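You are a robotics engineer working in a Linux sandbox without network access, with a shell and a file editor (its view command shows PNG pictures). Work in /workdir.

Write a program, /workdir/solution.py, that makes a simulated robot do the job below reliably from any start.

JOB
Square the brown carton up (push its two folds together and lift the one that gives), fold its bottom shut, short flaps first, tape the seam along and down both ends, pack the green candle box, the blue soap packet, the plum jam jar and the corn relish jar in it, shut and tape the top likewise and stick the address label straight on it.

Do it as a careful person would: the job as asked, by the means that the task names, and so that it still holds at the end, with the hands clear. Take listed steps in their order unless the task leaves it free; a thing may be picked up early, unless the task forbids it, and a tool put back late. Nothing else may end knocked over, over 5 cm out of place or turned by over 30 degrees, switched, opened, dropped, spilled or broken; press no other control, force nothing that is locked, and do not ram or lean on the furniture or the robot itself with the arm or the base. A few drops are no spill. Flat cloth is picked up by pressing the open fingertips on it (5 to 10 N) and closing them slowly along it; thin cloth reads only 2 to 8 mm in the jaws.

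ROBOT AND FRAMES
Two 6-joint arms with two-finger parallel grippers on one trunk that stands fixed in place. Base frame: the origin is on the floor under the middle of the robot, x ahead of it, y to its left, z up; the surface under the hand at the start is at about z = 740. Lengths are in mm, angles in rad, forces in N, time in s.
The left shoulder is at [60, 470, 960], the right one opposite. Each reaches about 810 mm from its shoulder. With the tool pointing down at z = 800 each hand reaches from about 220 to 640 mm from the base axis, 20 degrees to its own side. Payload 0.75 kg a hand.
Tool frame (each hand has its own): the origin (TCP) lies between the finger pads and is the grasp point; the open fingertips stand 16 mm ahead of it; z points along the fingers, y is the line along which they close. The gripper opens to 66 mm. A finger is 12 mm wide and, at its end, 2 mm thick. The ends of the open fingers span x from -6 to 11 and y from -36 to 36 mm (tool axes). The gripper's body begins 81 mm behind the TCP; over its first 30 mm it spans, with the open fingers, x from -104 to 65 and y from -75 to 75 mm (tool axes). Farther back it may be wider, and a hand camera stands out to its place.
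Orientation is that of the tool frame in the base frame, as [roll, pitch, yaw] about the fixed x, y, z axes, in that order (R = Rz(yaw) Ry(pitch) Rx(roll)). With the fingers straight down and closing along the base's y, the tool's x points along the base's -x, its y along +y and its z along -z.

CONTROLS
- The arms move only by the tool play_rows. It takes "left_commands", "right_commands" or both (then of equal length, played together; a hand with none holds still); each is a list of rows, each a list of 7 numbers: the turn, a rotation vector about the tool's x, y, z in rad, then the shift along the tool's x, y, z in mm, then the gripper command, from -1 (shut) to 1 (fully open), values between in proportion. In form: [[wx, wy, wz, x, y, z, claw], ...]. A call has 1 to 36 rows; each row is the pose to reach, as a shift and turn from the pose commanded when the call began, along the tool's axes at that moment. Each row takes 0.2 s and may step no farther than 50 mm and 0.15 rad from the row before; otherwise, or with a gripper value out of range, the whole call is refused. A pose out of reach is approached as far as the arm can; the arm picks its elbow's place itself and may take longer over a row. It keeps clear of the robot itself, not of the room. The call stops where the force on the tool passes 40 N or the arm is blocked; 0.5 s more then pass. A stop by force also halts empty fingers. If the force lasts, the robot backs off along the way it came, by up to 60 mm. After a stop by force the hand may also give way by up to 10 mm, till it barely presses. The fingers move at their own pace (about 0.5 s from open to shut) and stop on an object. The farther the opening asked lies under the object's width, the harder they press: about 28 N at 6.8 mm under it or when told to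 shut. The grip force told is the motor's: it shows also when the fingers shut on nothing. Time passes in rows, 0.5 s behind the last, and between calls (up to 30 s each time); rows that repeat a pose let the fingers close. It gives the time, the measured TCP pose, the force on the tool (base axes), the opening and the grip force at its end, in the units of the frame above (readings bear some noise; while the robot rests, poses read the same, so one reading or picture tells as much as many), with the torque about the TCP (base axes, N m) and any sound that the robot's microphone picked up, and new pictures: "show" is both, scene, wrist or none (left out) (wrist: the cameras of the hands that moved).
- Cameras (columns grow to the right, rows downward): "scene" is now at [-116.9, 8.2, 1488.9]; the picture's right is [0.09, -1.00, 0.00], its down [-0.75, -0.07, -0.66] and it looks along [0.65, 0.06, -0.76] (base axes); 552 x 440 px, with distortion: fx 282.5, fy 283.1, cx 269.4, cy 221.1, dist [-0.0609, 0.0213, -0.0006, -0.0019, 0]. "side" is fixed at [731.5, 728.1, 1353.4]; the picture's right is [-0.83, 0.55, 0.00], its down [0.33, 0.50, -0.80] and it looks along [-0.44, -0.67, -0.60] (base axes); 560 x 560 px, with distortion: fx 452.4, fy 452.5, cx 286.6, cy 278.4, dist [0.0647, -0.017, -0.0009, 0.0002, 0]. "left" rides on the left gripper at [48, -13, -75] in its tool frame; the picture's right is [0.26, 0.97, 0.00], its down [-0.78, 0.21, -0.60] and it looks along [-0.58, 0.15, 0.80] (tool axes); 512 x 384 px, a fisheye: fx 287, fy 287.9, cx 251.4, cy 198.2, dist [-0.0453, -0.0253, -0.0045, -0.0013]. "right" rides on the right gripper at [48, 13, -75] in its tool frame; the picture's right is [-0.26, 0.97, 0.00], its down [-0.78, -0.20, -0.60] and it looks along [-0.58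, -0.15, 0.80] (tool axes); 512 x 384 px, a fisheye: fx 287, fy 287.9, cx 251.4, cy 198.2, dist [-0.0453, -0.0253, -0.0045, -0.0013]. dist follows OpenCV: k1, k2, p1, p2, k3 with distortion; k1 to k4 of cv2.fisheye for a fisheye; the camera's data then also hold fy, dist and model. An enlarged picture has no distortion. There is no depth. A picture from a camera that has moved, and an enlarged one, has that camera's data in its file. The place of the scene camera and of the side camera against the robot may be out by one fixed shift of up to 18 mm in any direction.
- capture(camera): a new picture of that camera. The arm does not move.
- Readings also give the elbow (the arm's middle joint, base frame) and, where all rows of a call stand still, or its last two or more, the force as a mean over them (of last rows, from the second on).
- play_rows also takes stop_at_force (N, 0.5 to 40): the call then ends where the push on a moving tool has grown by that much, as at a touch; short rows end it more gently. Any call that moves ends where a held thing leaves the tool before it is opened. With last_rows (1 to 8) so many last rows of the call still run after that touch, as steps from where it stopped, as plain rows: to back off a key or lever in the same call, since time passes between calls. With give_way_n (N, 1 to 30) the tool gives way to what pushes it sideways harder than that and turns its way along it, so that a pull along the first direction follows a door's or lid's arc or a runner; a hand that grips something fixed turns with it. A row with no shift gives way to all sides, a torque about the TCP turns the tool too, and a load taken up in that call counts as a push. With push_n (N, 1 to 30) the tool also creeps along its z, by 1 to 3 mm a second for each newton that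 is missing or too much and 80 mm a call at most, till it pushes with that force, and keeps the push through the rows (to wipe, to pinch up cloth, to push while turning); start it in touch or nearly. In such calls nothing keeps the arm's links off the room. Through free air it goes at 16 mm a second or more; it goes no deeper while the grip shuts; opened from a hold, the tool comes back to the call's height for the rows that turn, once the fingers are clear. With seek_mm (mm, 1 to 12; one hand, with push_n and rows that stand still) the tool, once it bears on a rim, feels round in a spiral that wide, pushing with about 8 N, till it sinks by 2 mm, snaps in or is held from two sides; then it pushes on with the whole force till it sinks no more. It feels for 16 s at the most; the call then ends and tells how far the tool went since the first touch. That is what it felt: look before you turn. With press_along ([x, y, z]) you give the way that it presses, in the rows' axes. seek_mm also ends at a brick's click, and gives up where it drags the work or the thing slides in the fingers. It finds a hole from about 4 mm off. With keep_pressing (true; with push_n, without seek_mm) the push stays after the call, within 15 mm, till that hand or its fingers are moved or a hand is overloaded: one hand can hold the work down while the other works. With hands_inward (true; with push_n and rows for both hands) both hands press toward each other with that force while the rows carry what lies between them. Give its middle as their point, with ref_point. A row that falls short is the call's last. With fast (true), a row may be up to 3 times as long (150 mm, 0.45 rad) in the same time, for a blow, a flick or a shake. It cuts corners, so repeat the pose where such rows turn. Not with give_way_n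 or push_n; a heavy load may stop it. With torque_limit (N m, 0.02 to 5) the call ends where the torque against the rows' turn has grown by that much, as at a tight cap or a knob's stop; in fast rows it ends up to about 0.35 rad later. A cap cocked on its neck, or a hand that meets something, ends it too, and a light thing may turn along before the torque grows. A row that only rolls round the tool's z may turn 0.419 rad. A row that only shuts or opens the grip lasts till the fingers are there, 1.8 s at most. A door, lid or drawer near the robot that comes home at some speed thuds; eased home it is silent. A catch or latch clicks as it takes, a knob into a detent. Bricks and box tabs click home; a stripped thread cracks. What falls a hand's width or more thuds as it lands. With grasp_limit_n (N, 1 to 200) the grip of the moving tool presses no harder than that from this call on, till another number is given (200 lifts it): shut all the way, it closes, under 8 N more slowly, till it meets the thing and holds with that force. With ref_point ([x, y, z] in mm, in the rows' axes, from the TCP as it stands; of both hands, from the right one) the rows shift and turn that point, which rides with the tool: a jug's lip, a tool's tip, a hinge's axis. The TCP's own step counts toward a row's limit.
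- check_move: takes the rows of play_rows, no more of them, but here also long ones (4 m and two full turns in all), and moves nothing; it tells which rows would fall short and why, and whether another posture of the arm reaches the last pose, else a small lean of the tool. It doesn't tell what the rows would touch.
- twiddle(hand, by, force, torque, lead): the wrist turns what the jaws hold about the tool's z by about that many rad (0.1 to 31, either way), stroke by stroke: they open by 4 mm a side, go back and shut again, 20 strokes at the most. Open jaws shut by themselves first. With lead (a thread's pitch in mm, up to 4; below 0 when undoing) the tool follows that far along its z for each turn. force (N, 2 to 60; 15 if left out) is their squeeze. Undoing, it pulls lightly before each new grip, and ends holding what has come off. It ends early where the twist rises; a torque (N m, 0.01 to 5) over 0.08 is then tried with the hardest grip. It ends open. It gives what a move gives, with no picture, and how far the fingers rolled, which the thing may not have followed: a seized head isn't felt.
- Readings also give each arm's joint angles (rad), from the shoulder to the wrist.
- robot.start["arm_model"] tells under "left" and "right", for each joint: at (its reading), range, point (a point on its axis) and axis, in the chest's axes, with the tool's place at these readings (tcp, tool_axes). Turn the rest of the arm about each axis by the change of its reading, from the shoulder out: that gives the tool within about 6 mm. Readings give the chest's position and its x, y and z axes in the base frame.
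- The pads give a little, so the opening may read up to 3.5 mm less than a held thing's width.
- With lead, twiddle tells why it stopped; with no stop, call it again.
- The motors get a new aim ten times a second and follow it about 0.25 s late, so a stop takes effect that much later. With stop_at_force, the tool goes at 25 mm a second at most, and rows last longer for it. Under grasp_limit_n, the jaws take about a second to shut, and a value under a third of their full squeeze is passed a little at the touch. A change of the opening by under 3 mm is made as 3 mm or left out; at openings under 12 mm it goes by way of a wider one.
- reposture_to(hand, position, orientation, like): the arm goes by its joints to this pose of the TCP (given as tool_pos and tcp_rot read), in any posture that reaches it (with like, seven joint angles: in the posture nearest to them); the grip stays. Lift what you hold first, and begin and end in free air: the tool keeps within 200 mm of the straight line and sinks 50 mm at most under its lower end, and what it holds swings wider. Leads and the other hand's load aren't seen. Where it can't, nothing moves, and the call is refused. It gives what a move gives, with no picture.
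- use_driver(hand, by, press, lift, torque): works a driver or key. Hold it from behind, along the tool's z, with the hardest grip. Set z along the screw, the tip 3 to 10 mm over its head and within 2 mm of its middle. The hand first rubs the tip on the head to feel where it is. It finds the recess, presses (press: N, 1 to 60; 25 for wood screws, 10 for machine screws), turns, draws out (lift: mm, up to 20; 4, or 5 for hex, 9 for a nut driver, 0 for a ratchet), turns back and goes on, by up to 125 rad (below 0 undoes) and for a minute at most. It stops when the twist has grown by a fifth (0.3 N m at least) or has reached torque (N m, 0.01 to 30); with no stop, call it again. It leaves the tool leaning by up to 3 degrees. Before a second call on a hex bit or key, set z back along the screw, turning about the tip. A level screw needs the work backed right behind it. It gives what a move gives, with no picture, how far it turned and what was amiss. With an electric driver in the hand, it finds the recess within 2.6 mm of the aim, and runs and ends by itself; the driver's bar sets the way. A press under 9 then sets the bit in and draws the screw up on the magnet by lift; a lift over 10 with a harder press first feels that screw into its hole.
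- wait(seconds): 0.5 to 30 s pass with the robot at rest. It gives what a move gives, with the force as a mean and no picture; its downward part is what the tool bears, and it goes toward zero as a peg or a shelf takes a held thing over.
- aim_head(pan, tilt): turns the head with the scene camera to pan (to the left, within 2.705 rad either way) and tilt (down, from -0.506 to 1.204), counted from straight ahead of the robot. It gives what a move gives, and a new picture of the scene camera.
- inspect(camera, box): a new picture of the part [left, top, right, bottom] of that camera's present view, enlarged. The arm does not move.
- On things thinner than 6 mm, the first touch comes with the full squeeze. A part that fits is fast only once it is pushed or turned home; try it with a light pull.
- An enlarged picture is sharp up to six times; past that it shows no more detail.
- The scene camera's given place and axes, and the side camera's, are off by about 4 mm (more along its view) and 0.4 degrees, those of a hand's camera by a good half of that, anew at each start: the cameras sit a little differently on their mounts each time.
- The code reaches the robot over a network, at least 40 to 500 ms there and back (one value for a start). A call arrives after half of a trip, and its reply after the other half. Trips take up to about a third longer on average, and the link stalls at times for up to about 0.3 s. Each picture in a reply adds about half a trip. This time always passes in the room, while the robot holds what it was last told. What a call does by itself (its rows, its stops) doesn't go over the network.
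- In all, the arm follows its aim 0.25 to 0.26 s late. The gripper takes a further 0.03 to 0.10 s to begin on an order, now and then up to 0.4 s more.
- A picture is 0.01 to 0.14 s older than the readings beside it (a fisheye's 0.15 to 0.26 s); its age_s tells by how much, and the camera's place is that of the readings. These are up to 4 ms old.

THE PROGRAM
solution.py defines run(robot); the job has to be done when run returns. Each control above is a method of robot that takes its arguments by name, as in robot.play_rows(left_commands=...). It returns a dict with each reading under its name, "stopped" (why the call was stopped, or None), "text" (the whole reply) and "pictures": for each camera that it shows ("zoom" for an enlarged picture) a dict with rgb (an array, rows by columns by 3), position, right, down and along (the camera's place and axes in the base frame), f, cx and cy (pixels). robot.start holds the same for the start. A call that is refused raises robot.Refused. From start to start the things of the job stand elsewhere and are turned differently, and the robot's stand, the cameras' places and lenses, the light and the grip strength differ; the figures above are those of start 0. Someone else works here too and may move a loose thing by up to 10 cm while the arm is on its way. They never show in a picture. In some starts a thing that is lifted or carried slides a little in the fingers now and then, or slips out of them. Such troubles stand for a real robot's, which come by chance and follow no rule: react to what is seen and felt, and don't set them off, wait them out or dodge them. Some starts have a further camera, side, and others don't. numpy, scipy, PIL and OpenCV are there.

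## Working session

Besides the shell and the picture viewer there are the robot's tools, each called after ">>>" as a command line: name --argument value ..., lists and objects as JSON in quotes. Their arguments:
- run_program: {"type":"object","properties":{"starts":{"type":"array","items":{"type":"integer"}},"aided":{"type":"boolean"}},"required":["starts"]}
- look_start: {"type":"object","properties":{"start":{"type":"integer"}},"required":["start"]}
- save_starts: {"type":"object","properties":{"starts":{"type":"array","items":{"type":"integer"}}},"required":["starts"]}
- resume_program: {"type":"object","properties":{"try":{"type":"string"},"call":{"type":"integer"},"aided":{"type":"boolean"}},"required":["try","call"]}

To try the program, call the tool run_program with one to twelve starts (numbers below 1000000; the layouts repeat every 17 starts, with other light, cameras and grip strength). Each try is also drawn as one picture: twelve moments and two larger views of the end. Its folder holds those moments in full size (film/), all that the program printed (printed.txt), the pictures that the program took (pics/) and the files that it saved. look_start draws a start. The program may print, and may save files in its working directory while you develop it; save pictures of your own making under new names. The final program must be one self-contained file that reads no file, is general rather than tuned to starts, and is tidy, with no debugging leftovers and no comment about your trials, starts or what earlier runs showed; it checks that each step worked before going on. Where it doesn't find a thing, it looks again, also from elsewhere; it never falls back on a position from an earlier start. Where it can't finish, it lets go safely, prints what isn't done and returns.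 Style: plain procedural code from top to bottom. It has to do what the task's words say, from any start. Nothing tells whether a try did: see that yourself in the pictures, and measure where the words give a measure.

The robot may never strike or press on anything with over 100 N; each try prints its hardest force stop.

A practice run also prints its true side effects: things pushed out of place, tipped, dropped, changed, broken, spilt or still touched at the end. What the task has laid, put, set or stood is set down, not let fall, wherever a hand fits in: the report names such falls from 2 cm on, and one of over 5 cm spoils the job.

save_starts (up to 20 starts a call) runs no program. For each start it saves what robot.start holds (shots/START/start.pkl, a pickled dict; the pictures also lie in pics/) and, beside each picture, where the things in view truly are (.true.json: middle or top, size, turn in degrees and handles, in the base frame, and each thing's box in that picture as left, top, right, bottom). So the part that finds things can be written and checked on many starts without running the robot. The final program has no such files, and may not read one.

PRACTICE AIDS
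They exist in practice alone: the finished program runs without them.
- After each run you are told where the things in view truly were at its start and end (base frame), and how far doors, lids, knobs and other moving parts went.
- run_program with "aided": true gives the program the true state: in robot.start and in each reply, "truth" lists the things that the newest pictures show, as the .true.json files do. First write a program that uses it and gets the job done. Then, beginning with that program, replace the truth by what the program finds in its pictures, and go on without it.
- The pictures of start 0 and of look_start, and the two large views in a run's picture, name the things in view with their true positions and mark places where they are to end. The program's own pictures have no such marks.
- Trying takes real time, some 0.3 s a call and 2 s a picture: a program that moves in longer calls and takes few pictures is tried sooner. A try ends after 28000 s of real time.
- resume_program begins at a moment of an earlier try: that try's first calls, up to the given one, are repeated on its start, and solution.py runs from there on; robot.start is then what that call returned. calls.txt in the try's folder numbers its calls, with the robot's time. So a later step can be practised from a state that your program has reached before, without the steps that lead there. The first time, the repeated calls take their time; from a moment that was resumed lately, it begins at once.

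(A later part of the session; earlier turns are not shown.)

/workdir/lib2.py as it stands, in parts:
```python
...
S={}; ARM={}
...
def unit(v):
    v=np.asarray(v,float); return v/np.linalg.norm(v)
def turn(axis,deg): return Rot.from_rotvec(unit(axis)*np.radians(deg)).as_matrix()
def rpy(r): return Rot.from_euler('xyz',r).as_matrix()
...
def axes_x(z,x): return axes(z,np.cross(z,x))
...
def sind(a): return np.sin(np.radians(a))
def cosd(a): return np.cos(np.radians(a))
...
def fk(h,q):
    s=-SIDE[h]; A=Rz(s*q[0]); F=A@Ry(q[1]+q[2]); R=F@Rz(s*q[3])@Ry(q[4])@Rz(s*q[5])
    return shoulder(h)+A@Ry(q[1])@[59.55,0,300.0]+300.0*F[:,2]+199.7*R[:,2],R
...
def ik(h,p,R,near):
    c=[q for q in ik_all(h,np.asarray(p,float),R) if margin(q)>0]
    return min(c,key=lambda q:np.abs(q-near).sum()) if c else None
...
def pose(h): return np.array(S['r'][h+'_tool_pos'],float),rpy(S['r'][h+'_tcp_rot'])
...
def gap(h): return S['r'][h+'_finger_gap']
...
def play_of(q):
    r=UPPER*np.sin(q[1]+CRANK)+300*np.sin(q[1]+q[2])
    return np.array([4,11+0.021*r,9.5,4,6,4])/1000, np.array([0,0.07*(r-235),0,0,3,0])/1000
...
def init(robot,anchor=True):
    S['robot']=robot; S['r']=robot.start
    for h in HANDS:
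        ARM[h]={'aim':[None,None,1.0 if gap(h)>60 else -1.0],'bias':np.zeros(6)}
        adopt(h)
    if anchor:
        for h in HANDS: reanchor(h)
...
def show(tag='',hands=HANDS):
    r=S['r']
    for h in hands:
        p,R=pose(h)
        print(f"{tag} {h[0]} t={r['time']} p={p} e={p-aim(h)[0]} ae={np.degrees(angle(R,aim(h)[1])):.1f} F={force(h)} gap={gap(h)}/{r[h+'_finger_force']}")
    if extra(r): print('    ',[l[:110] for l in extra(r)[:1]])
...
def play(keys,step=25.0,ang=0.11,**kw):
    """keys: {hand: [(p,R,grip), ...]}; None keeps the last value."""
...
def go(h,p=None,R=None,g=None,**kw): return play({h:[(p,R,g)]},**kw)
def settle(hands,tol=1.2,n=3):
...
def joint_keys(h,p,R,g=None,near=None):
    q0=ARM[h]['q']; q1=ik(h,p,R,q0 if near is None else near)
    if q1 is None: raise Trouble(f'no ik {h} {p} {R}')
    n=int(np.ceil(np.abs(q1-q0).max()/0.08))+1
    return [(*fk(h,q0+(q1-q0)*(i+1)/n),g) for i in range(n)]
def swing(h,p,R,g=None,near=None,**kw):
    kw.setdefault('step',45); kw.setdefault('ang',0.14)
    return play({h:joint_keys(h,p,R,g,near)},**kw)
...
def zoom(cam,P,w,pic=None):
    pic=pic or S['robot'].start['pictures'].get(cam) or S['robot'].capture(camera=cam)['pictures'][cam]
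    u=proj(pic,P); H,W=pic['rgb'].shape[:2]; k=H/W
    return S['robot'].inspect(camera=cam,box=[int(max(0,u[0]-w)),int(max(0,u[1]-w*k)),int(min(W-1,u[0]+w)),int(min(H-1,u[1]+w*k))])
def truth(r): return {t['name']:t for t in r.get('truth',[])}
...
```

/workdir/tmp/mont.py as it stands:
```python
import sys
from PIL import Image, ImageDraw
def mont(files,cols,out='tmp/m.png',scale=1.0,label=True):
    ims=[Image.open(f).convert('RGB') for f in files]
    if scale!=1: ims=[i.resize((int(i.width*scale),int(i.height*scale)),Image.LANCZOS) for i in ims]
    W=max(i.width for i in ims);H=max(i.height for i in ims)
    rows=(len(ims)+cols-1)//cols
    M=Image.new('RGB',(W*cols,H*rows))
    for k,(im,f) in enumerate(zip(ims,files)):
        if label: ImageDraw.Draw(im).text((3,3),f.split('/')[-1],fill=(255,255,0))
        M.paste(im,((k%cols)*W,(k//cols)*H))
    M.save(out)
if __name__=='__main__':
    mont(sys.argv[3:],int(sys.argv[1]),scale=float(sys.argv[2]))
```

```bash
cd /workdir && cat > dry.py <<'EOF'
"""Kinematics-only stand-in for the robot: python3 dry.py START [file]"""
import sys,pickle,json,glob,runpy,copy,numpy as np
from scipy.spatial.transform import Rotation as Rot
import lib2 as K
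class Fake:
    class Refused(Exception): pass
    def __init__(s,n):
        s.start=pickle.load(open(f'shots/{n}/start.pkl','rb')); T={}
        for f in glob.glob(f'shots/{n}/pics/*.true.json'):
            for t in json.load(open(f))['things']: T[t['name']]=t
        s.start['truth']=list(T.values()); s.r=dict(s.start); s.calls=0; s.log=[]
        s.cmd={h:(np.array(s.r[h+'_tool_pos']),K.rpy(s.r[h+'_tcp_rot'])) for h in K.HANDS}
        s.q={h:np.delete(np.array(s.r[h+'_joint angles']),2) for h in K.HANDS}
        s.slack={h:np.zeros(6) for h in K.HANDS}; s.qc={h:s.q[h].copy() for h in K.HANDS}
    def out(s,dt=0.1):
        s.calls+=1; s.r=dict(s.r); s.r['time']=round(s.r['time']+dt,1); s.r['stopped']=None; s.r['text']=''; return s.r
    def play_rows(s,**kw):
        r=s.out(0)
        for h in K.HANDS:
            rows=kw.get(h+'_commands')
            if not rows: continue
            assert len(rows)<=36
            p0,R0=s.cmd[h]
            for row in rows:
                p=p0+R0@row[3:6]; R=R0@Rot.from_rotvec(row[:3]).as_matrix()
                q=K.ik(h,p,R,s.qc[h])
                if q is None: print('DRY: out of reach',h,p); continue
                if np.abs(q-s.qc[h]).max()>0.5: print('DRY: jump',h,p,(q-s.qc[h]).round(2).tolist())
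                s.qc[h]=q; w,sag=K.play_of(q); s.q[h]=np.clip(s.q[h],q+sag-w,q+sag+w); s.log.append((h,s.q[h].copy()))
            s.cmd[h]=(p,R); pm,Rm=K.fk(h,s.q[h])
            if pm[2]<750: pm[2]=750
            r[h+'_tool_pos']=pm.tolist(); r[h+'_tcp_rot']=Rot.from_matrix(Rm).as_euler('xyz').tolist()
            r[h+'_joint angles']=np.insert(s.q[h],2,0).tolist(); r[h+'_finger_gap']=max(33*(1+rows[-1][6]),0); n=len(rows)
        r['time']=round(r['time']+0.2*n+0.6,1)
        return r
    def wait(s,seconds): return s.out(seconds)
    def capture(s,camera): return s.out()
    def inspect(s,camera,box):
        r=s.out(); r['pictures']=dict(r['pictures'],zoom=r['pictures'][camera]); return r
    def aim_head(s,pan,tilt): return s.out()
if __name__=='__main__':
    R=Fake(int(sys.argv[1])); runpy.run_path(sys.argv[2] if len(sys.argv)>2 else 'solution.py')['run'](R); print('DRY done',R.calls,'calls',R.r['time'],'s')
EOF
cat lib2.py > solution.py; cat >> solution.py <<'EOF'
def run(robot):
    init(robot,anchor=False); T=truth(robot.start)
    g=T['red tape gun']; c=np.array(g['centre']); yaw=np.radians(g['yaw'])
    gx=np.array([np.cos(yaw),np.sin(yaw),0]); gy=np.cross(Z,gx)
    h='left'
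    camdir=np.array([-0.58,0.15,0.80]); cam=np.array([48,-13,-75.])
    for P,zz,ya in ((c+125*gx-10*gy,190,-Y+0.3*X),(c+125*gx-70*gy,190,-Y+0.3*X),(c+20*gx,270,-Y+0.3*X)):
        R=axes_x(-Z,ya)
        R=turn(np.cross(R@camdir,-Z),np.degrees(np.arccos(unit(R@camdir)@-Z)))@R
        swing(h,P+Z*zz-R@cam,R,1); settle([h]); robot.wait(seconds=0.5)
        pic=robot.capture(camera='left')['pictures']['left']
        print(pic['position'],pic['along'])
        zoom('left',c+130*gx-10*gy,80,pic)
EOF
python3 dry.py 3
```

```text
[ 363.4  256.4 1104.8] [ 0.6  0.2 -0.8]
[ 363.4  256.4 1104.8] [ 0.6  0.2 -0.8]
[ 363.4  256.4 1104.8] [ 0.6  0.2 -0.8]
DRY done 12 calls 9.7 s
```

>>> run_program --starts '[3]' --aided true

```text
start 3: the program ran to its end; ended at 19 s after 19 calls; force stops 0; side effects: none; picture: runs/018_start3/film.png
truly, at the start (base frame, mm): brown carton middle [415.0, 5.0, 742.0], turned -90.0 degrees; green candle box middle [415.0, 325.0, 760.0], turned 98.0 degrees; brown carton inside top [370.0, 5.0, 828.0], turned -90.0 degrees; blue soap packet middle [410.0, 198.0, 755.0], turned -4.0 degrees; plum jam jar middle [311.0, 368.0, 773.0], turned 159.0 degrees; corn relish jar middle [305.0, 205.0, 773.0], turned -90.0 degrees; address label middle [495.0, -400.0, 815.0], turned -90.0 degrees; red tape gun middle [550.0, 306.0, 769.0], turned -82.0 degrees; brown carton front bottom flap middle [321.0, 5.0, 742.0], turned to 0.0 degrees (shut 90.0, open 0.0); brown carton left bottom flap middle [325.0, 40.0, 749.0], turned to 0.0 degrees (shut 90.0, open 0.0); brown carton back bottom flap middle [321.0, -165.0, 752.0], turned to 0.0 degrees (shut 90.0, open 0.0); brown carton left wall middle [415.0, 40.0, 749.0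], turned to 2.0 degrees (shut 90.0, open 0.0); brown carton back wall middle [415.0, -165.0, 752.0], turned to 178.0 degrees (shut 90.0, open 0.0); brown carton left top flap middle [505.0, 40.0, 749.0], turned to 0.0 degrees (shut 90.0, open 0.0); brown carton front top flap middle [509.0, 5.0, 742.0], turned to 0.0 degrees (shut 90.0, open 0.0); brown carton back top flap middle [509.0, -165.0, 752.0], turned to 0.0 degrees (shut 90.0, open 0.0)
truly, at the end (base frame, mm): brown carton middle [415.0, 5.0, 742.0], turned -90.0 degrees; green candle box middle [415.0, 325.0, 760.0], turned 98.0 degrees; brown carton inside top [370.0, 5.0, 828.0], turned -90.0 degrees; blue soap packet middle [410.0, 198.0, 755.0], turned -4.0 degrees; plum jam jar middle [311.0, 368.0, 773.0], turned 159.0 degrees; corn relish jar middle [305.0, 205.0, 773.0], turned -90.0 degrees; address label middle [495.0, -400.0, 815.0], turned -90.0 degrees; red tape gun middle [550.0, 306.0, 769.0], turned -82.0 degrees; brown carton left top flap middle [505.0, 40.0, 749.0], turned to 0.0 degrees (shut 90.0, open 0.0); brown carton front bottom flap middle [321.0, 5.0, 742.0], turned to 0.0 degrees (shut 90.0, open 0.0); brown carton left bottom flap middle [325.0, 40.0, 749.0], turned to 0.0 degrees (shut 90.0, open 0.0); brown carton back bottom flap middle [321.0, -165.0, 752.0], turned to 0.0 degrees (shut 90.0, open 0.0); brown carton left wall middle [415.0, 40.0, 749.0], turned to 2.0 degrees (shut 90.0, open 0.0); brown carton front top flap middle [509.0, 5.0, 742.0], turned to 0.0 degrees (shut 90.0, open 0.0); brown carton back wall middle [415.0, -165.0, 752.0], turned to 178.0 degrees (shut 90.0, open 0.0); brown carton back top flap middle [509.0, -165.0, 752.0], turned to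 0.0 degrees (shut 90.0, open 0.0)
truly, parts that move: brown carton front bottom flap turns from 90 (shut) to 0 (open) degrees: 0 at the start, 0 to 0 on the way, 0 at the end; brown carton left bottom flap turns from 90 (shut) to 0 (open) degrees: 0 at the start, 0 to 0 on the way, 0 at the end; brown carton back bottom flap turns from 90 (shut) to 0 (open) degrees: 0 at the start, 0 to 0 on the way, 0 at the end; brown carton left wall turns from 90 (shut) to 0 (open) degrees: 2 at the start, 2 to 2 on the way, 2 at the end; brown carton back wall turns from 90 (shut) to 0 (open) degrees: 178 at the start, 178 to 178 on the way, 178 at the end; brown carton left top flap turns from 90 (shut) to 0 (open) degrees: 0 at the start, 0 to 0 on the way, 0 at the end; brown carton front top flap turns from 90 (shut) to 0 (open) degrees: 0 at the start, 0 to 0 on the way, 0 at the end; brown carton back top flap turns from 90 (shut) to 0 (open) degrees: 0 at the start, 0 to 0 on the way, 0 at the end
[557.9 182.6 956.2] [-0. -0. -1.]
[497.  172.7 959.1] [ 0. -0. -1.]
[ 552.7  286.8 1037.9] [ 0. -0. -1.]
```

```bash
cd /workdir && python3 tmp/mont.py 3 1.0 $(ls runs/018_start3/pics/*.png | grep -v 000_); ls runs/018_start3/pics/
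```

```text
000_left.json
000_left.png
000_right.json
000_right.png
000_scene.json
000_scene.png
000_side.json
000_side.png
007_left.json
007_left.png
008_zoom.json
008_zoom.png
014_left.json
014_left.png
015_zoom.json
015_zoom.png
021_left.json
021_left.png
022_zoom.json
022_zoom.png
```

View /workdir/tmp/m.png

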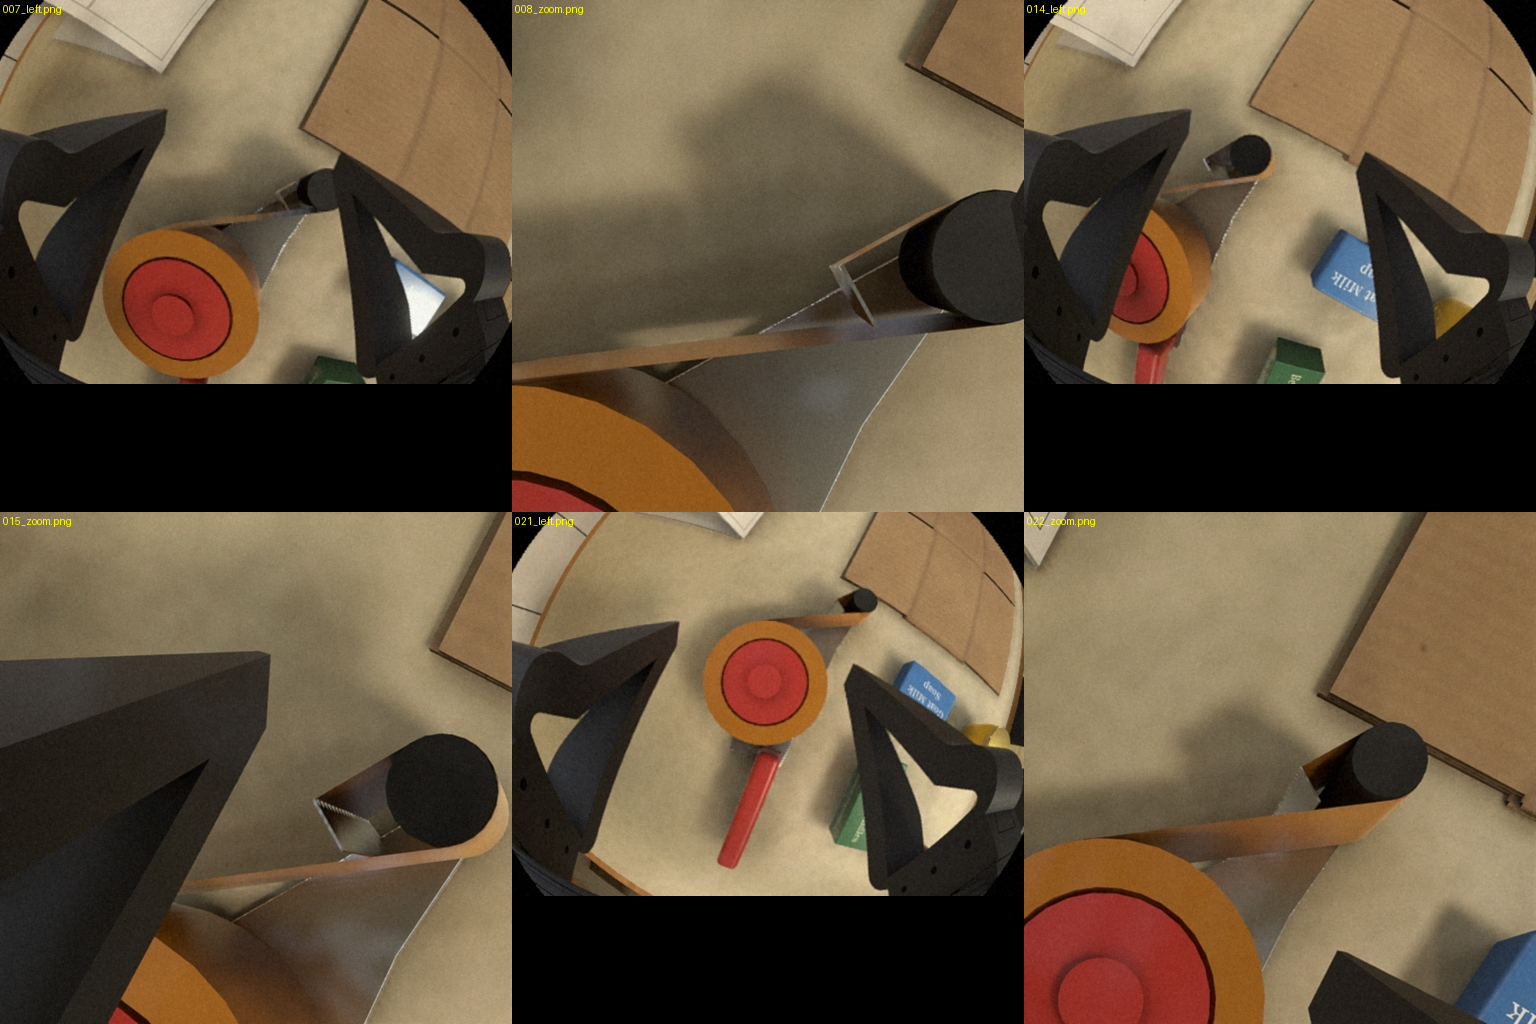

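```bash
cd /workdir && cat runs/018_start3/pics/021_left.json; echo; cat runs/018_start3/pics/022_zoom.json; echo; cat > vis.py <<'EOF'
import numpy as np, cv2, json
from PIL import Image
def load(f):
    j=json.load(open(f.replace('.png','.json'))); j={k:(np.array(v) if isinstance(v,list) else v) for k,v in j.items()}
    j['rgb']=np.array(Image.open(f).convert('RGB')); return j
def project(pic,P):
    d=np.asarray(P,float)-pic['position']; x,y,z=d@pic['right'],d@pic['down'],d@pic['along']
    k=pic.get('dist'); fy=pic.get('fy',pic['f'])
    if pic.get('model')=='fisheye':
        r=np.hypot(x,y)+1e-9; t=np.arctan2(r,z); s=t*(1+k[0]*t**2+k[1]*t**4+k[2]*t**6+k[3]*t**8)/r; a,b=x*s,y*s
    else:
        z=np.maximum(z,1e-3); a,b=x/z,y/z
        if k is not None:
            r=a*a+b*b; s=1+k[0]*r+k[1]*r*r+k[4]*r**3
            a,b=a*s+2*k[2]*a*b+k[3]*(r+2*a*a),b*s+k[2]*(r+2*b*b)+2*k[3]*a*b
    return np.stack([pic['cx']+pic['f']*a,pic['cy']+fy*b],-1)
def ortho(pic,O,ex,ey,xs,ys):
    P=O+xs[None,:,None]*ex+ys[:,None,None]*ey; u=project(pic,P).astype(np.float32)
    return cv2.remap(pic['rgb'],u[...,0],u[...,1],cv2.INTER_CUBIC)
def grid(im,xs,ys,step=20):
    im=im.copy()
    for v in range(int(np.ceil(xs.min()/step))*step,int(xs.max())+1,step):
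        i=int(np.argmin(abs(xs-v))); im[::3,i]=(0,255,255); cv2.putText(im,str(v),(i+2,10),0,0.35,(0,0,255))
    for v in range(int(np.ceil(ys.min()/step))*step,int(ys.max())+1,step):
        i=int(np.argmin(abs(ys-v))); im[i,::3]=(0,255,255); cv2.putText(im,str(v),(2,i-2),0,0.35,(0,0,255))
    return im
EOF
python3 - <<'EOF'
import sys; sys.path.insert(0,'/workdir')
from vis import *
yaw=np.radians(-82); gx=np.array([np.cos(yaw),np.sin(yaw),0]); gy=np.cross([0,0,1],gx)
O=np.array([550,306,794.])
xs=np.arange(-170,175,0.25); ys=np.arange(75,-75,-0.25)
a=grid(ortho(load('runs/018_start3/pics/021_left.png'),O,gx,gy,xs,ys),xs,ys)
xs2=np.arange(60,175,0.25)
b=np.hstack([grid(ortho(load(f'runs/018_start3/pics/{n}_zoom.png'),O,gx,gy,xs2,ys),xs2,ys) for n in ('008','015','022')])
Image.fromarray(np.vstack([a,b])).save('tmp/m.png')
EOF
```

```text
{"position": [552.7, 286.8, 1037.9], "right": [-0.8503, -0.5263, -0.0028], "down": [-0.5263, 0.8503, -0.0027], "along": [0.0038, -0.0009, -1.0], "f": 287.0, "cx": 251.4, "cy": 198.2, "fy": 287.9, "dist": [-0.0453, -0.0253, -0.0045, -0.0013], "model": "fisheye", "age_s": 0.2}
{"position": [552.7, 286.8, 1037.9], "right": [-0.8503, -0.5263, -0.0028], "down": [-0.5263, 0.8503, -0.0027], "along": [0.0038, -0.0009, -1.0], "f": 728.0, "cx": 73.2, "cy": 561.5, "age_s": 0.19}
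```

View /workdir/tmp/m.png

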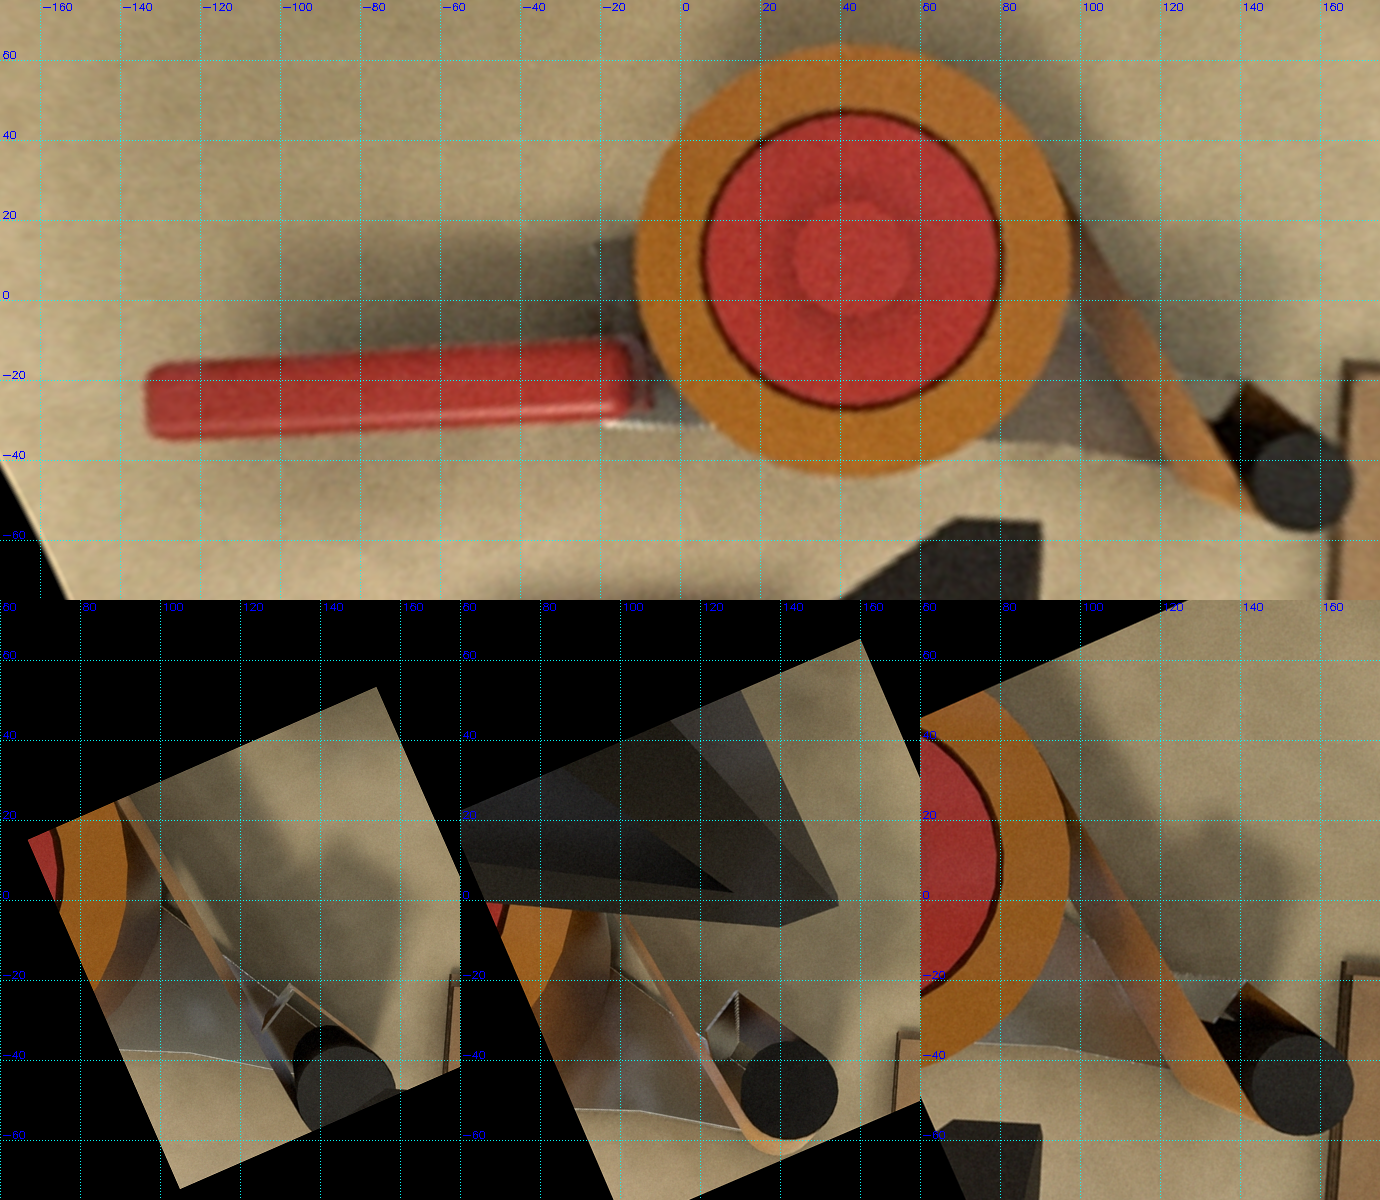

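```bash
cd /workdir
cat >> lib2.py <<'EOF'
ROLLER=np.array([141,-50.5,0.]); GRIP=np.array([-50,-17,-4.]); RT=np.diag([-1.,1,-1])
_c=np.array([[cosd(a),sind(a),0] for a in range(0,360,10)])
HULL=np.vstack([ROLLER+12*_c+[0,0,z] for z in (-28,26)]+[[32,8,z]+54*_c for z in (-24,24)]+[[[-35,-35,-29],[-35,10,-29]]])
def gunR(psi,th,rho): return turn(Z,psi)@turn(Y,th)@turn(X,rho)
def gun_key(P,G,g=None): return (P+G@(GRIP-ROLLER),G@RT,g)
def on_nose(P,G,dz=0):
    P=P.copy(); P[2]=740+dz-((HULL-ROLLER)@G.T)[:,2].min(); return gun_key(P,G)
def gun_truth(r,tag=''):
    t=truth(r).get('red tape gun')
    if t is None: print(tag,'no gun'); return
    p,R=pose('left'); G=R@RT
    print(tag,'gun in hand: centre',G.T@(np.array(t['centre'])-p)+GRIP,'handle',G.T@(np.array(t['handles'][0])-p)+GRIP-[-93.3,-17.2,0],t['tilt'],t['foot_top_z'],'gap',gap('left'),'Tq',(G.T@S['r']['left_wrist_torque']).round(2).tolist())
EOF
cat lib2.py > solution.py; cat >> solution.py <<'EOF'
def run(robot):
    init(robot,anchor=False); T=truth(robot.start)
    g=T['red tape gun']; c=np.array(g['centre']); psi=g['yaw']
    G=gunR(psi,0,0); N=c+G@ROLLER; H,R,_=gun_key(N,G)
    h='left'
    play({'left':joint_keys(h,H+Z*100,R,0.6),'right':[([300,-250,950],)]},step=45); go(h,H+Z*40); settle([h])
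    go(h,H,step=15); play({h:[(None,None,-1),(None,),(None,)]}); show('shut',[h])
    gun_truth(zoom('side',c,130))
    for seg in ([(10,0),(25,10),(40,30)],[(55,50),(70,70)]):
        play({h:[on_nose(N,gunR(psi,th,rho),-1) for th,rho in seg]},step=15,ang=0.08); show('pivot',[h])
        gun_truth(zoom('side',N+Z*100,150))
    play({h:[gun_key(N+Z*40,gunR(psi,75,90)),gun_key(N+Z*60,gunR(psi,75,90))]},step=15,ang=0.08); settle([h]); show('lift',[h])
    gun_truth(zoom('side',N+Z*150,150))
    for b in (60,45,30,75):
        play({h:[gun_key(N+Z*60,gunR(psi,b,90))]},step=15,ang=0.08,show='wrist'); show(f'b={b}',[h])
        gun_truth(zoom('side',N+Z*150,150))
EOF
python3 dry.py 3 | grep -v "gun in"
```

```text
shut l t=9.8 p=[526.2 353.1 765. ] e=[ 0. -0.  0.] ae=0.0 F=[0.  0.3 0.1] gap=0.0/0.0
     ['']
pivot l t=13.1 p=[531.2 300.1 899.7] e=[ 0.  -0.   0.2] ae=0.0 F=[0.  0.3 0.1] gap=0.0/0.0
     ['']
pivot l t=16.2 p=[529.5 198.1 944. ] e=[ 0. -0.  0.] ae=0.0 F=[0.  0.3 0.1] gap=0.0/0.0
     ['']
lift l t=18.3 p=[ 521.2  176.8 1022.2] e=[-0.  0.  0.] ae=0.0 F=[0.  0.3 0.1] gap=0.0/0.0
     ['']
b=60 l t=19.8 p=[ 514.3  225.8 1011.3] e=[-0.   0.   0.2] ae=0.0 F=[0.  0.3 0.1] gap=0.0/0.0
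     ['']
b=45 l t=21.3 p=[508.1 270.2 987.9] e=[-0.   0.   0.1] ae=0.0 F=[0.  0.3 0.1] gap=0.0/0.0
     ['']
b=30 l t=22.8 p=[502.9 307.1 953.6] e=[ 0.  -0.   0.1] ae=0.0 F=[0.  0.3 0.1] gap=0.0/0.0
     ['']
b=75 l t=25.5 p=[ 521.2  176.8 1022.1] e=[ 0.  -0.  -0.1] ae=0.0 F=[0.  0.3 0.1] gap=0.0/0.0
     ['']
DRY done 19 calls 25.6 s
```

>>> run_program --starts '[3]' --aided true

```text
start 3: the program ran to its end; ended at 31 s after 23 calls; force stops 0; side effects: farm tape gun is still touched; picture: runs/019_start3/film.png
truly, at the start (base frame, mm): brown carton middle [415.0, 5.0, 742.0], turned -90.0 degrees; green candle box middle [415.0, 325.0, 760.0], turned 98.0 degrees; brown carton inside top [370.0, 5.0, 828.0], turned -90.0 degrees; blue soap packet middle [410.0, 198.0, 755.0], turned -4.0 degrees; plum jam jar middle [311.0, 368.0, 773.0], turned 159.0 degrees; corn relish jar middle [305.0, 205.0, 773.0], turned -90.0 degrees; address label middle [495.0, -400.0, 815.0], turned -90.0 degrees; red tape gun middle [550.0, 306.0, 769.0], turned -82.0 degrees; brown carton front bottom flap middle [321.0, 5.0, 742.0], turned to 0.0 degrees (shut 90.0, open 0.0); brown carton left bottom flap middle [325.0, 40.0, 749.0], turned to 0.0 degrees (shut 90.0, open 0.0); brown carton back bottom flap middle [321.0, -165.0, 752.0], turned to 0.0 degrees (shut 90.0, open 0.0); brown carton left wall middle [415.0, 40.0, 749.0], turned to 2.0 degrees (shut 90.0, open 0.0); brown carton back wall middle [415.0, -165.0, 752.0], turned to 178.0 degrees (shut 90.0, open 0.0); brown carton left top flap middle [505.0, 40.0, 749.0], turned to 0.0 degrees (shut 90.0, open 0.0); brown carton front top flap middle [509.0, 5.0, 742.0], turned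 to 0.0 degrees (shut 90.0, open 0.0); brown carton back top flap middle [509.0, -165.0, 752.0], turned to 0.0 degrees (shut 90.0, open 0.0)
truly, at the end (base frame, mm): brown carton middle [415.0, 5.0, 742.0], turned -90.0 degrees; green candle box middle [415.0, 325.0, 760.0], turned 98.0 degrees; brown carton inside top [370.0, 5.0, 828.0], turned -90.0 degrees; blue soap packet middle [410.0, 198.0, 755.0], turned -4.0 degrees; plum jam jar middle [311.0, 368.0, 773.0], turned 159.0 degrees; corn relish jar middle [305.0, 205.0, 773.0], turned -90.0 degrees; address label middle [495.0, -400.0, 815.0], turned -90.0 degrees; red tape gun middle [517.0, 138.0, 983.0], turned -77.0 degrees; brown carton back bottom flap middle [321.0, -165.0, 752.0], turned to 0.0 degrees (shut 90.0, open 0.0); brown carton back wall middle [415.0, -165.0, 752.0], turned to 178.0 degrees (shut 90.0, open 0.0); brown carton back top flap middle [509.0, -165.0, 752.0], turned to 0.0 degrees (shut 90.0, open 0.0); brown carton left top flap middle [505.0, 40.0, 749.0], turned to 0.0 degrees (shut 90.0, open 0.0); brown carton left wall middle [415.0, 40.0, 749.0], turned to 2.0 degrees (shut 90.0, open 0.0); label feeder middle [521.0, -400.0, 777.0], turned -90.0 degrees; brown carton front top flap middle [509.0, 5.0, 742.0], turned to 0.0 degrees (shut 90.0, open 0.0); brown carton front bottom flap middle [321.0, 5.0, 742.0], turned to 0.0 degrees (shut 90.0, open 0.0)
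truly, parts that move: brown carton front bottom flap turns from 90 (shut) to 0 (open) degrees: 0 at the start, 0 to 0 on the way, 0 at the end; brown carton left bottom flap turns from 90 (shut) to 0 (open) degrees: 0 at the start, 0 to 0 on the way, 0 at the end; brown carton back bottom flap turns from 90 (shut) to 0 (open) degrees: 0 at the start, 0 to 0 on the way, 0 at the end; brown carton left wall turns from 90 (shut) to 0 (open) degrees: 2 at the start, 2 to 2 on the way, 2 at the end; brown carton back wall turns from 90 (shut) to 0 (open) degrees: 178 at the start, 178 to 178 on the way, 178 at the end; brown carton left top flap turns from 90 (shut) to 0 (open) degrees: 0 at the start, 0 to 0 on the way, 0 at the end; brown carton front top flap turns from 90 (shut) to 0 (open) degrees: 0 at the start, 0 to 0 on the way, 0 at the end; brown carton back top flap turns from 90 (shut) to 0 (open) degrees: 0 at the start, 0 to 0 on the way, 0 at the end
shut l t=13.2 p=[526.7 353.  764.1] e=[ 0.5 -0.1 -0.9] ae=0.7 F=[-0.7 -0.6  3.2] gap=22.2/24.0
 gun in hand: centre [0.1 0.  0.6] handle [-1.   1.2  1.1] 0 [740.0, 798.0] gap 22.2 Tq [0.03, 0.02, 0.06]
pivot l t=16.7 p=[530.2 299.6 893.2] e=[-1.  -0.5 -6.3] ae=0.8 F=[ 6.2 -3.9 -5.6] gap=21.8/24.1
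 gun in hand: centre [0.3 2.4 4.8] handle [-0.4  8.1  6.1] 49 [730.0, 1018.0] gap 21.8 Tq [-0.08, 0.01, -0.13]
pivot l t=19.9 p=[530.  196.8 940.1] e=[ 0.5 -1.3 -3.9] ae=0.8 F=[ 0.4 -1.   0.7] gap=21.8/24.2
 gun in hand: centre [-0.3  7.3  4.9] handle [-1.1 12.   7. ] 85 [736.0, 1069.0] gap 21.8 Tq [-0.04, -0.09, -0.12]
lift l t=23.0 p=[ 521.   177.1 1021.3] e=[-0.2  0.3 -0.9] ae=0.3 F=[ 1.1 -1.6 -7.3] gap=21.8/24.1
 gun in hand: centre [-0.5  8.4  4.1] handle [-1.6 13.   5.4] 91 [817.0, 1144.0] gap 21.8 Tq [-0.01, -0.15, -0.16]
b=60 l t=24.7 p=[ 514.   225.2 1008.9] e=[-0.3 -0.5 -2.3] ae=1.0 F=[ 3.2 -4.2 -6.4] gap=21.8/23.8
 gun in hand: centre [2.8 7.9 4. ] handle [ 1.3 13.3  5.2] 91 [810.0, 1141.0] gap 21.8 Tq [-0.04, 0.11, -0.18]
b=45 l t=26.4 p=[507.3 270.8 985.1] e=[-0.8  0.6 -2.6] ae=1.0 F=[ 4.4 -3.1 -7.1] gap=21.8/24.1
 gun in hand: centre [5.7 7.2 4.9] handle [ 4.7 11.9  4.1] 90 [805.0, 1119.0] gap 21.8 Tq [-0.06, -0.11, -0.23]
b=30 l t=28.1 p=[503.  306.4 952.7] e=[ 0.1 -0.7 -0.8] ae=0.9 F=[ 0.7 -1.1 -1.6] gap=21.8/24.2
 gun in hand: centre [8.3 4.1 4.3] handle [7.7 9.5 2.7] 90 [803.0, 1079.0] gap 21.8 Tq [-0.07, -0.06, -0.31]
b=75 l t=31.0 p=[ 519.4  176.1 1023.6] e=[-1.8 -0.7  1.4] ae=0.6 F=[-2.6  4.1 -3.7] gap=21.8/24.4
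 gun in hand: centre [-1.   8.5  3.2] handle [-2.2 13.6  4.7] 91 [819.0, 1146.0] gap 21.8 Tq [-0.01, 0.09, -0.15]
```

```bash
cd /workdir && cat runs/019_start3/printed.txt; cat runs/019_start3/calls.txt | tr '\n' ';'; python3 tmp/mont.py 4 0.8 $(ls runs/019_start3/pics/*.png | grep -v 000_)
```

```text
shut l t=13.2 p=[526.7 353.  764.1] e=[ 0.5 -0.1 -0.9] ae=0.7 F=[-0.7 -0.6  3.2] gap=22.2/24.0
 gun in hand: centre [0.1 0.  0.6] handle [-1.   1.2  1.1] 0 [740.0, 798.0] gap 22.2 Tq [0.03, 0.02, 0.06]
pivot l t=16.7 p=[530.2 299.6 893.2] e=[-1.  -0.5 -6.3] ae=0.8 F=[ 6.2 -3.9 -5.6] gap=21.8/24.1
 gun in hand: centre [0.3 2.4 4.8] handle [-0.4  8.1  6.1] 49 [730.0, 1018.0] gap 21.8 Tq [-0.08, 0.01, -0.13]
pivot l t=19.9 p=[530.  196.8 940.1] e=[ 0.5 -1.3 -3.9] ae=0.8 F=[ 0.4 -1.   0.7] gap=21.8/24.2
 gun in hand: centre [-0.3  7.3  4.9] handle [-1.1 12.   7. ] 85 [736.0, 1069.0] gap 21.8 Tq [-0.04, -0.09, -0.12]
lift l t=23.0 p=[ 521.   177.1 1021.3] e=[-0.2  0.3 -0.9] ae=0.3 F=[ 1.1 -1.6 -7.3] gap=21.8/24.1
 gun in hand: centre [-0.5  8.4  4.1] handle [-1.6 13.   5.4] 91 [817.0, 1144.0] gap 21.8 Tq [-0.01, -0.15, -0.16]
b=60 l t=24.7 p=[ 514.   225.2 1008.9] e=[-0.3 -0.5 -2.3] ae=1.0 F=[ 3.2 -4.2 -6.4] gap=21.8/23.8
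 gun in hand: centre [2.8 7.9 4. ] handle [ 1.3 13.3  5.2] 91 [810.0, 1141.0] gap 21.8 Tq [-0.04, 0.11, -0.18]
b=45 l t=26.4 p=[507.3 270.8 985.1] e=[-0.8  0.6 -2.6] ae=1.0 F=[ 4.4 -3.1 -7.1] gap=21.8/24.1
 gun in hand: centre [5.7 7.2 4.9] handle [ 4.7 11.9  4.1] 90 [805.0, 1119.0] gap 21.8 Tq [-0.06, -0.11, -0.23]
b=30 l t=28.1 p=[503.  306.4 952.7] e=[ 0.1 -0.7 -0.8] ae=0.9 F=[ 0.7 -1.1 -1.6] gap=21.8/24.2
 gun in hand: centre [8.3 4.1 4.3] handle [7.7 9.5 2.7] 90 [803.0, 1079.0] gap 21.8 Tq [-0.07, -0.06, -0.31]
b=75 l t=31.0 p=[ 519.4  176.1 1023.6] e=[-1.8 -0.7  1.4] ae=0.6 F=[-2.6  4.1 -3.7] gap=21.8/24.4
 gun in hand: centre [-1.   8.5  3.2] handle [-2.2 13.6  4.7] 91 [819.0, 1146.0] gap 21.8 Tq [-0.01, 0.09, -0.15]
1 6.3 s play_rows;2 7.6 s play_rows;3 8.7 s play_rows;4 9.6 s play_rows;5 10.4 s play_rows;6 11.8 s play_rows;7 13.2 s play_rows;8 13.3 s inspect;9 16.7 s play_rows;10 16.8 s inspect;11 19.9 s play_rows;12 20.1 s inspect;13 22.2 s play_rows;14 23.0 s play_rows;15 23.1 s inspect;16 24.7 s play_rows;17 24.9 s inspect;18 26.4 s play_rows;19 26.6 s inspect;20 28.1 s play_rows;21 28.3 s inspect;22 31.0 s play_rows;23 31.2 s inspect;
```

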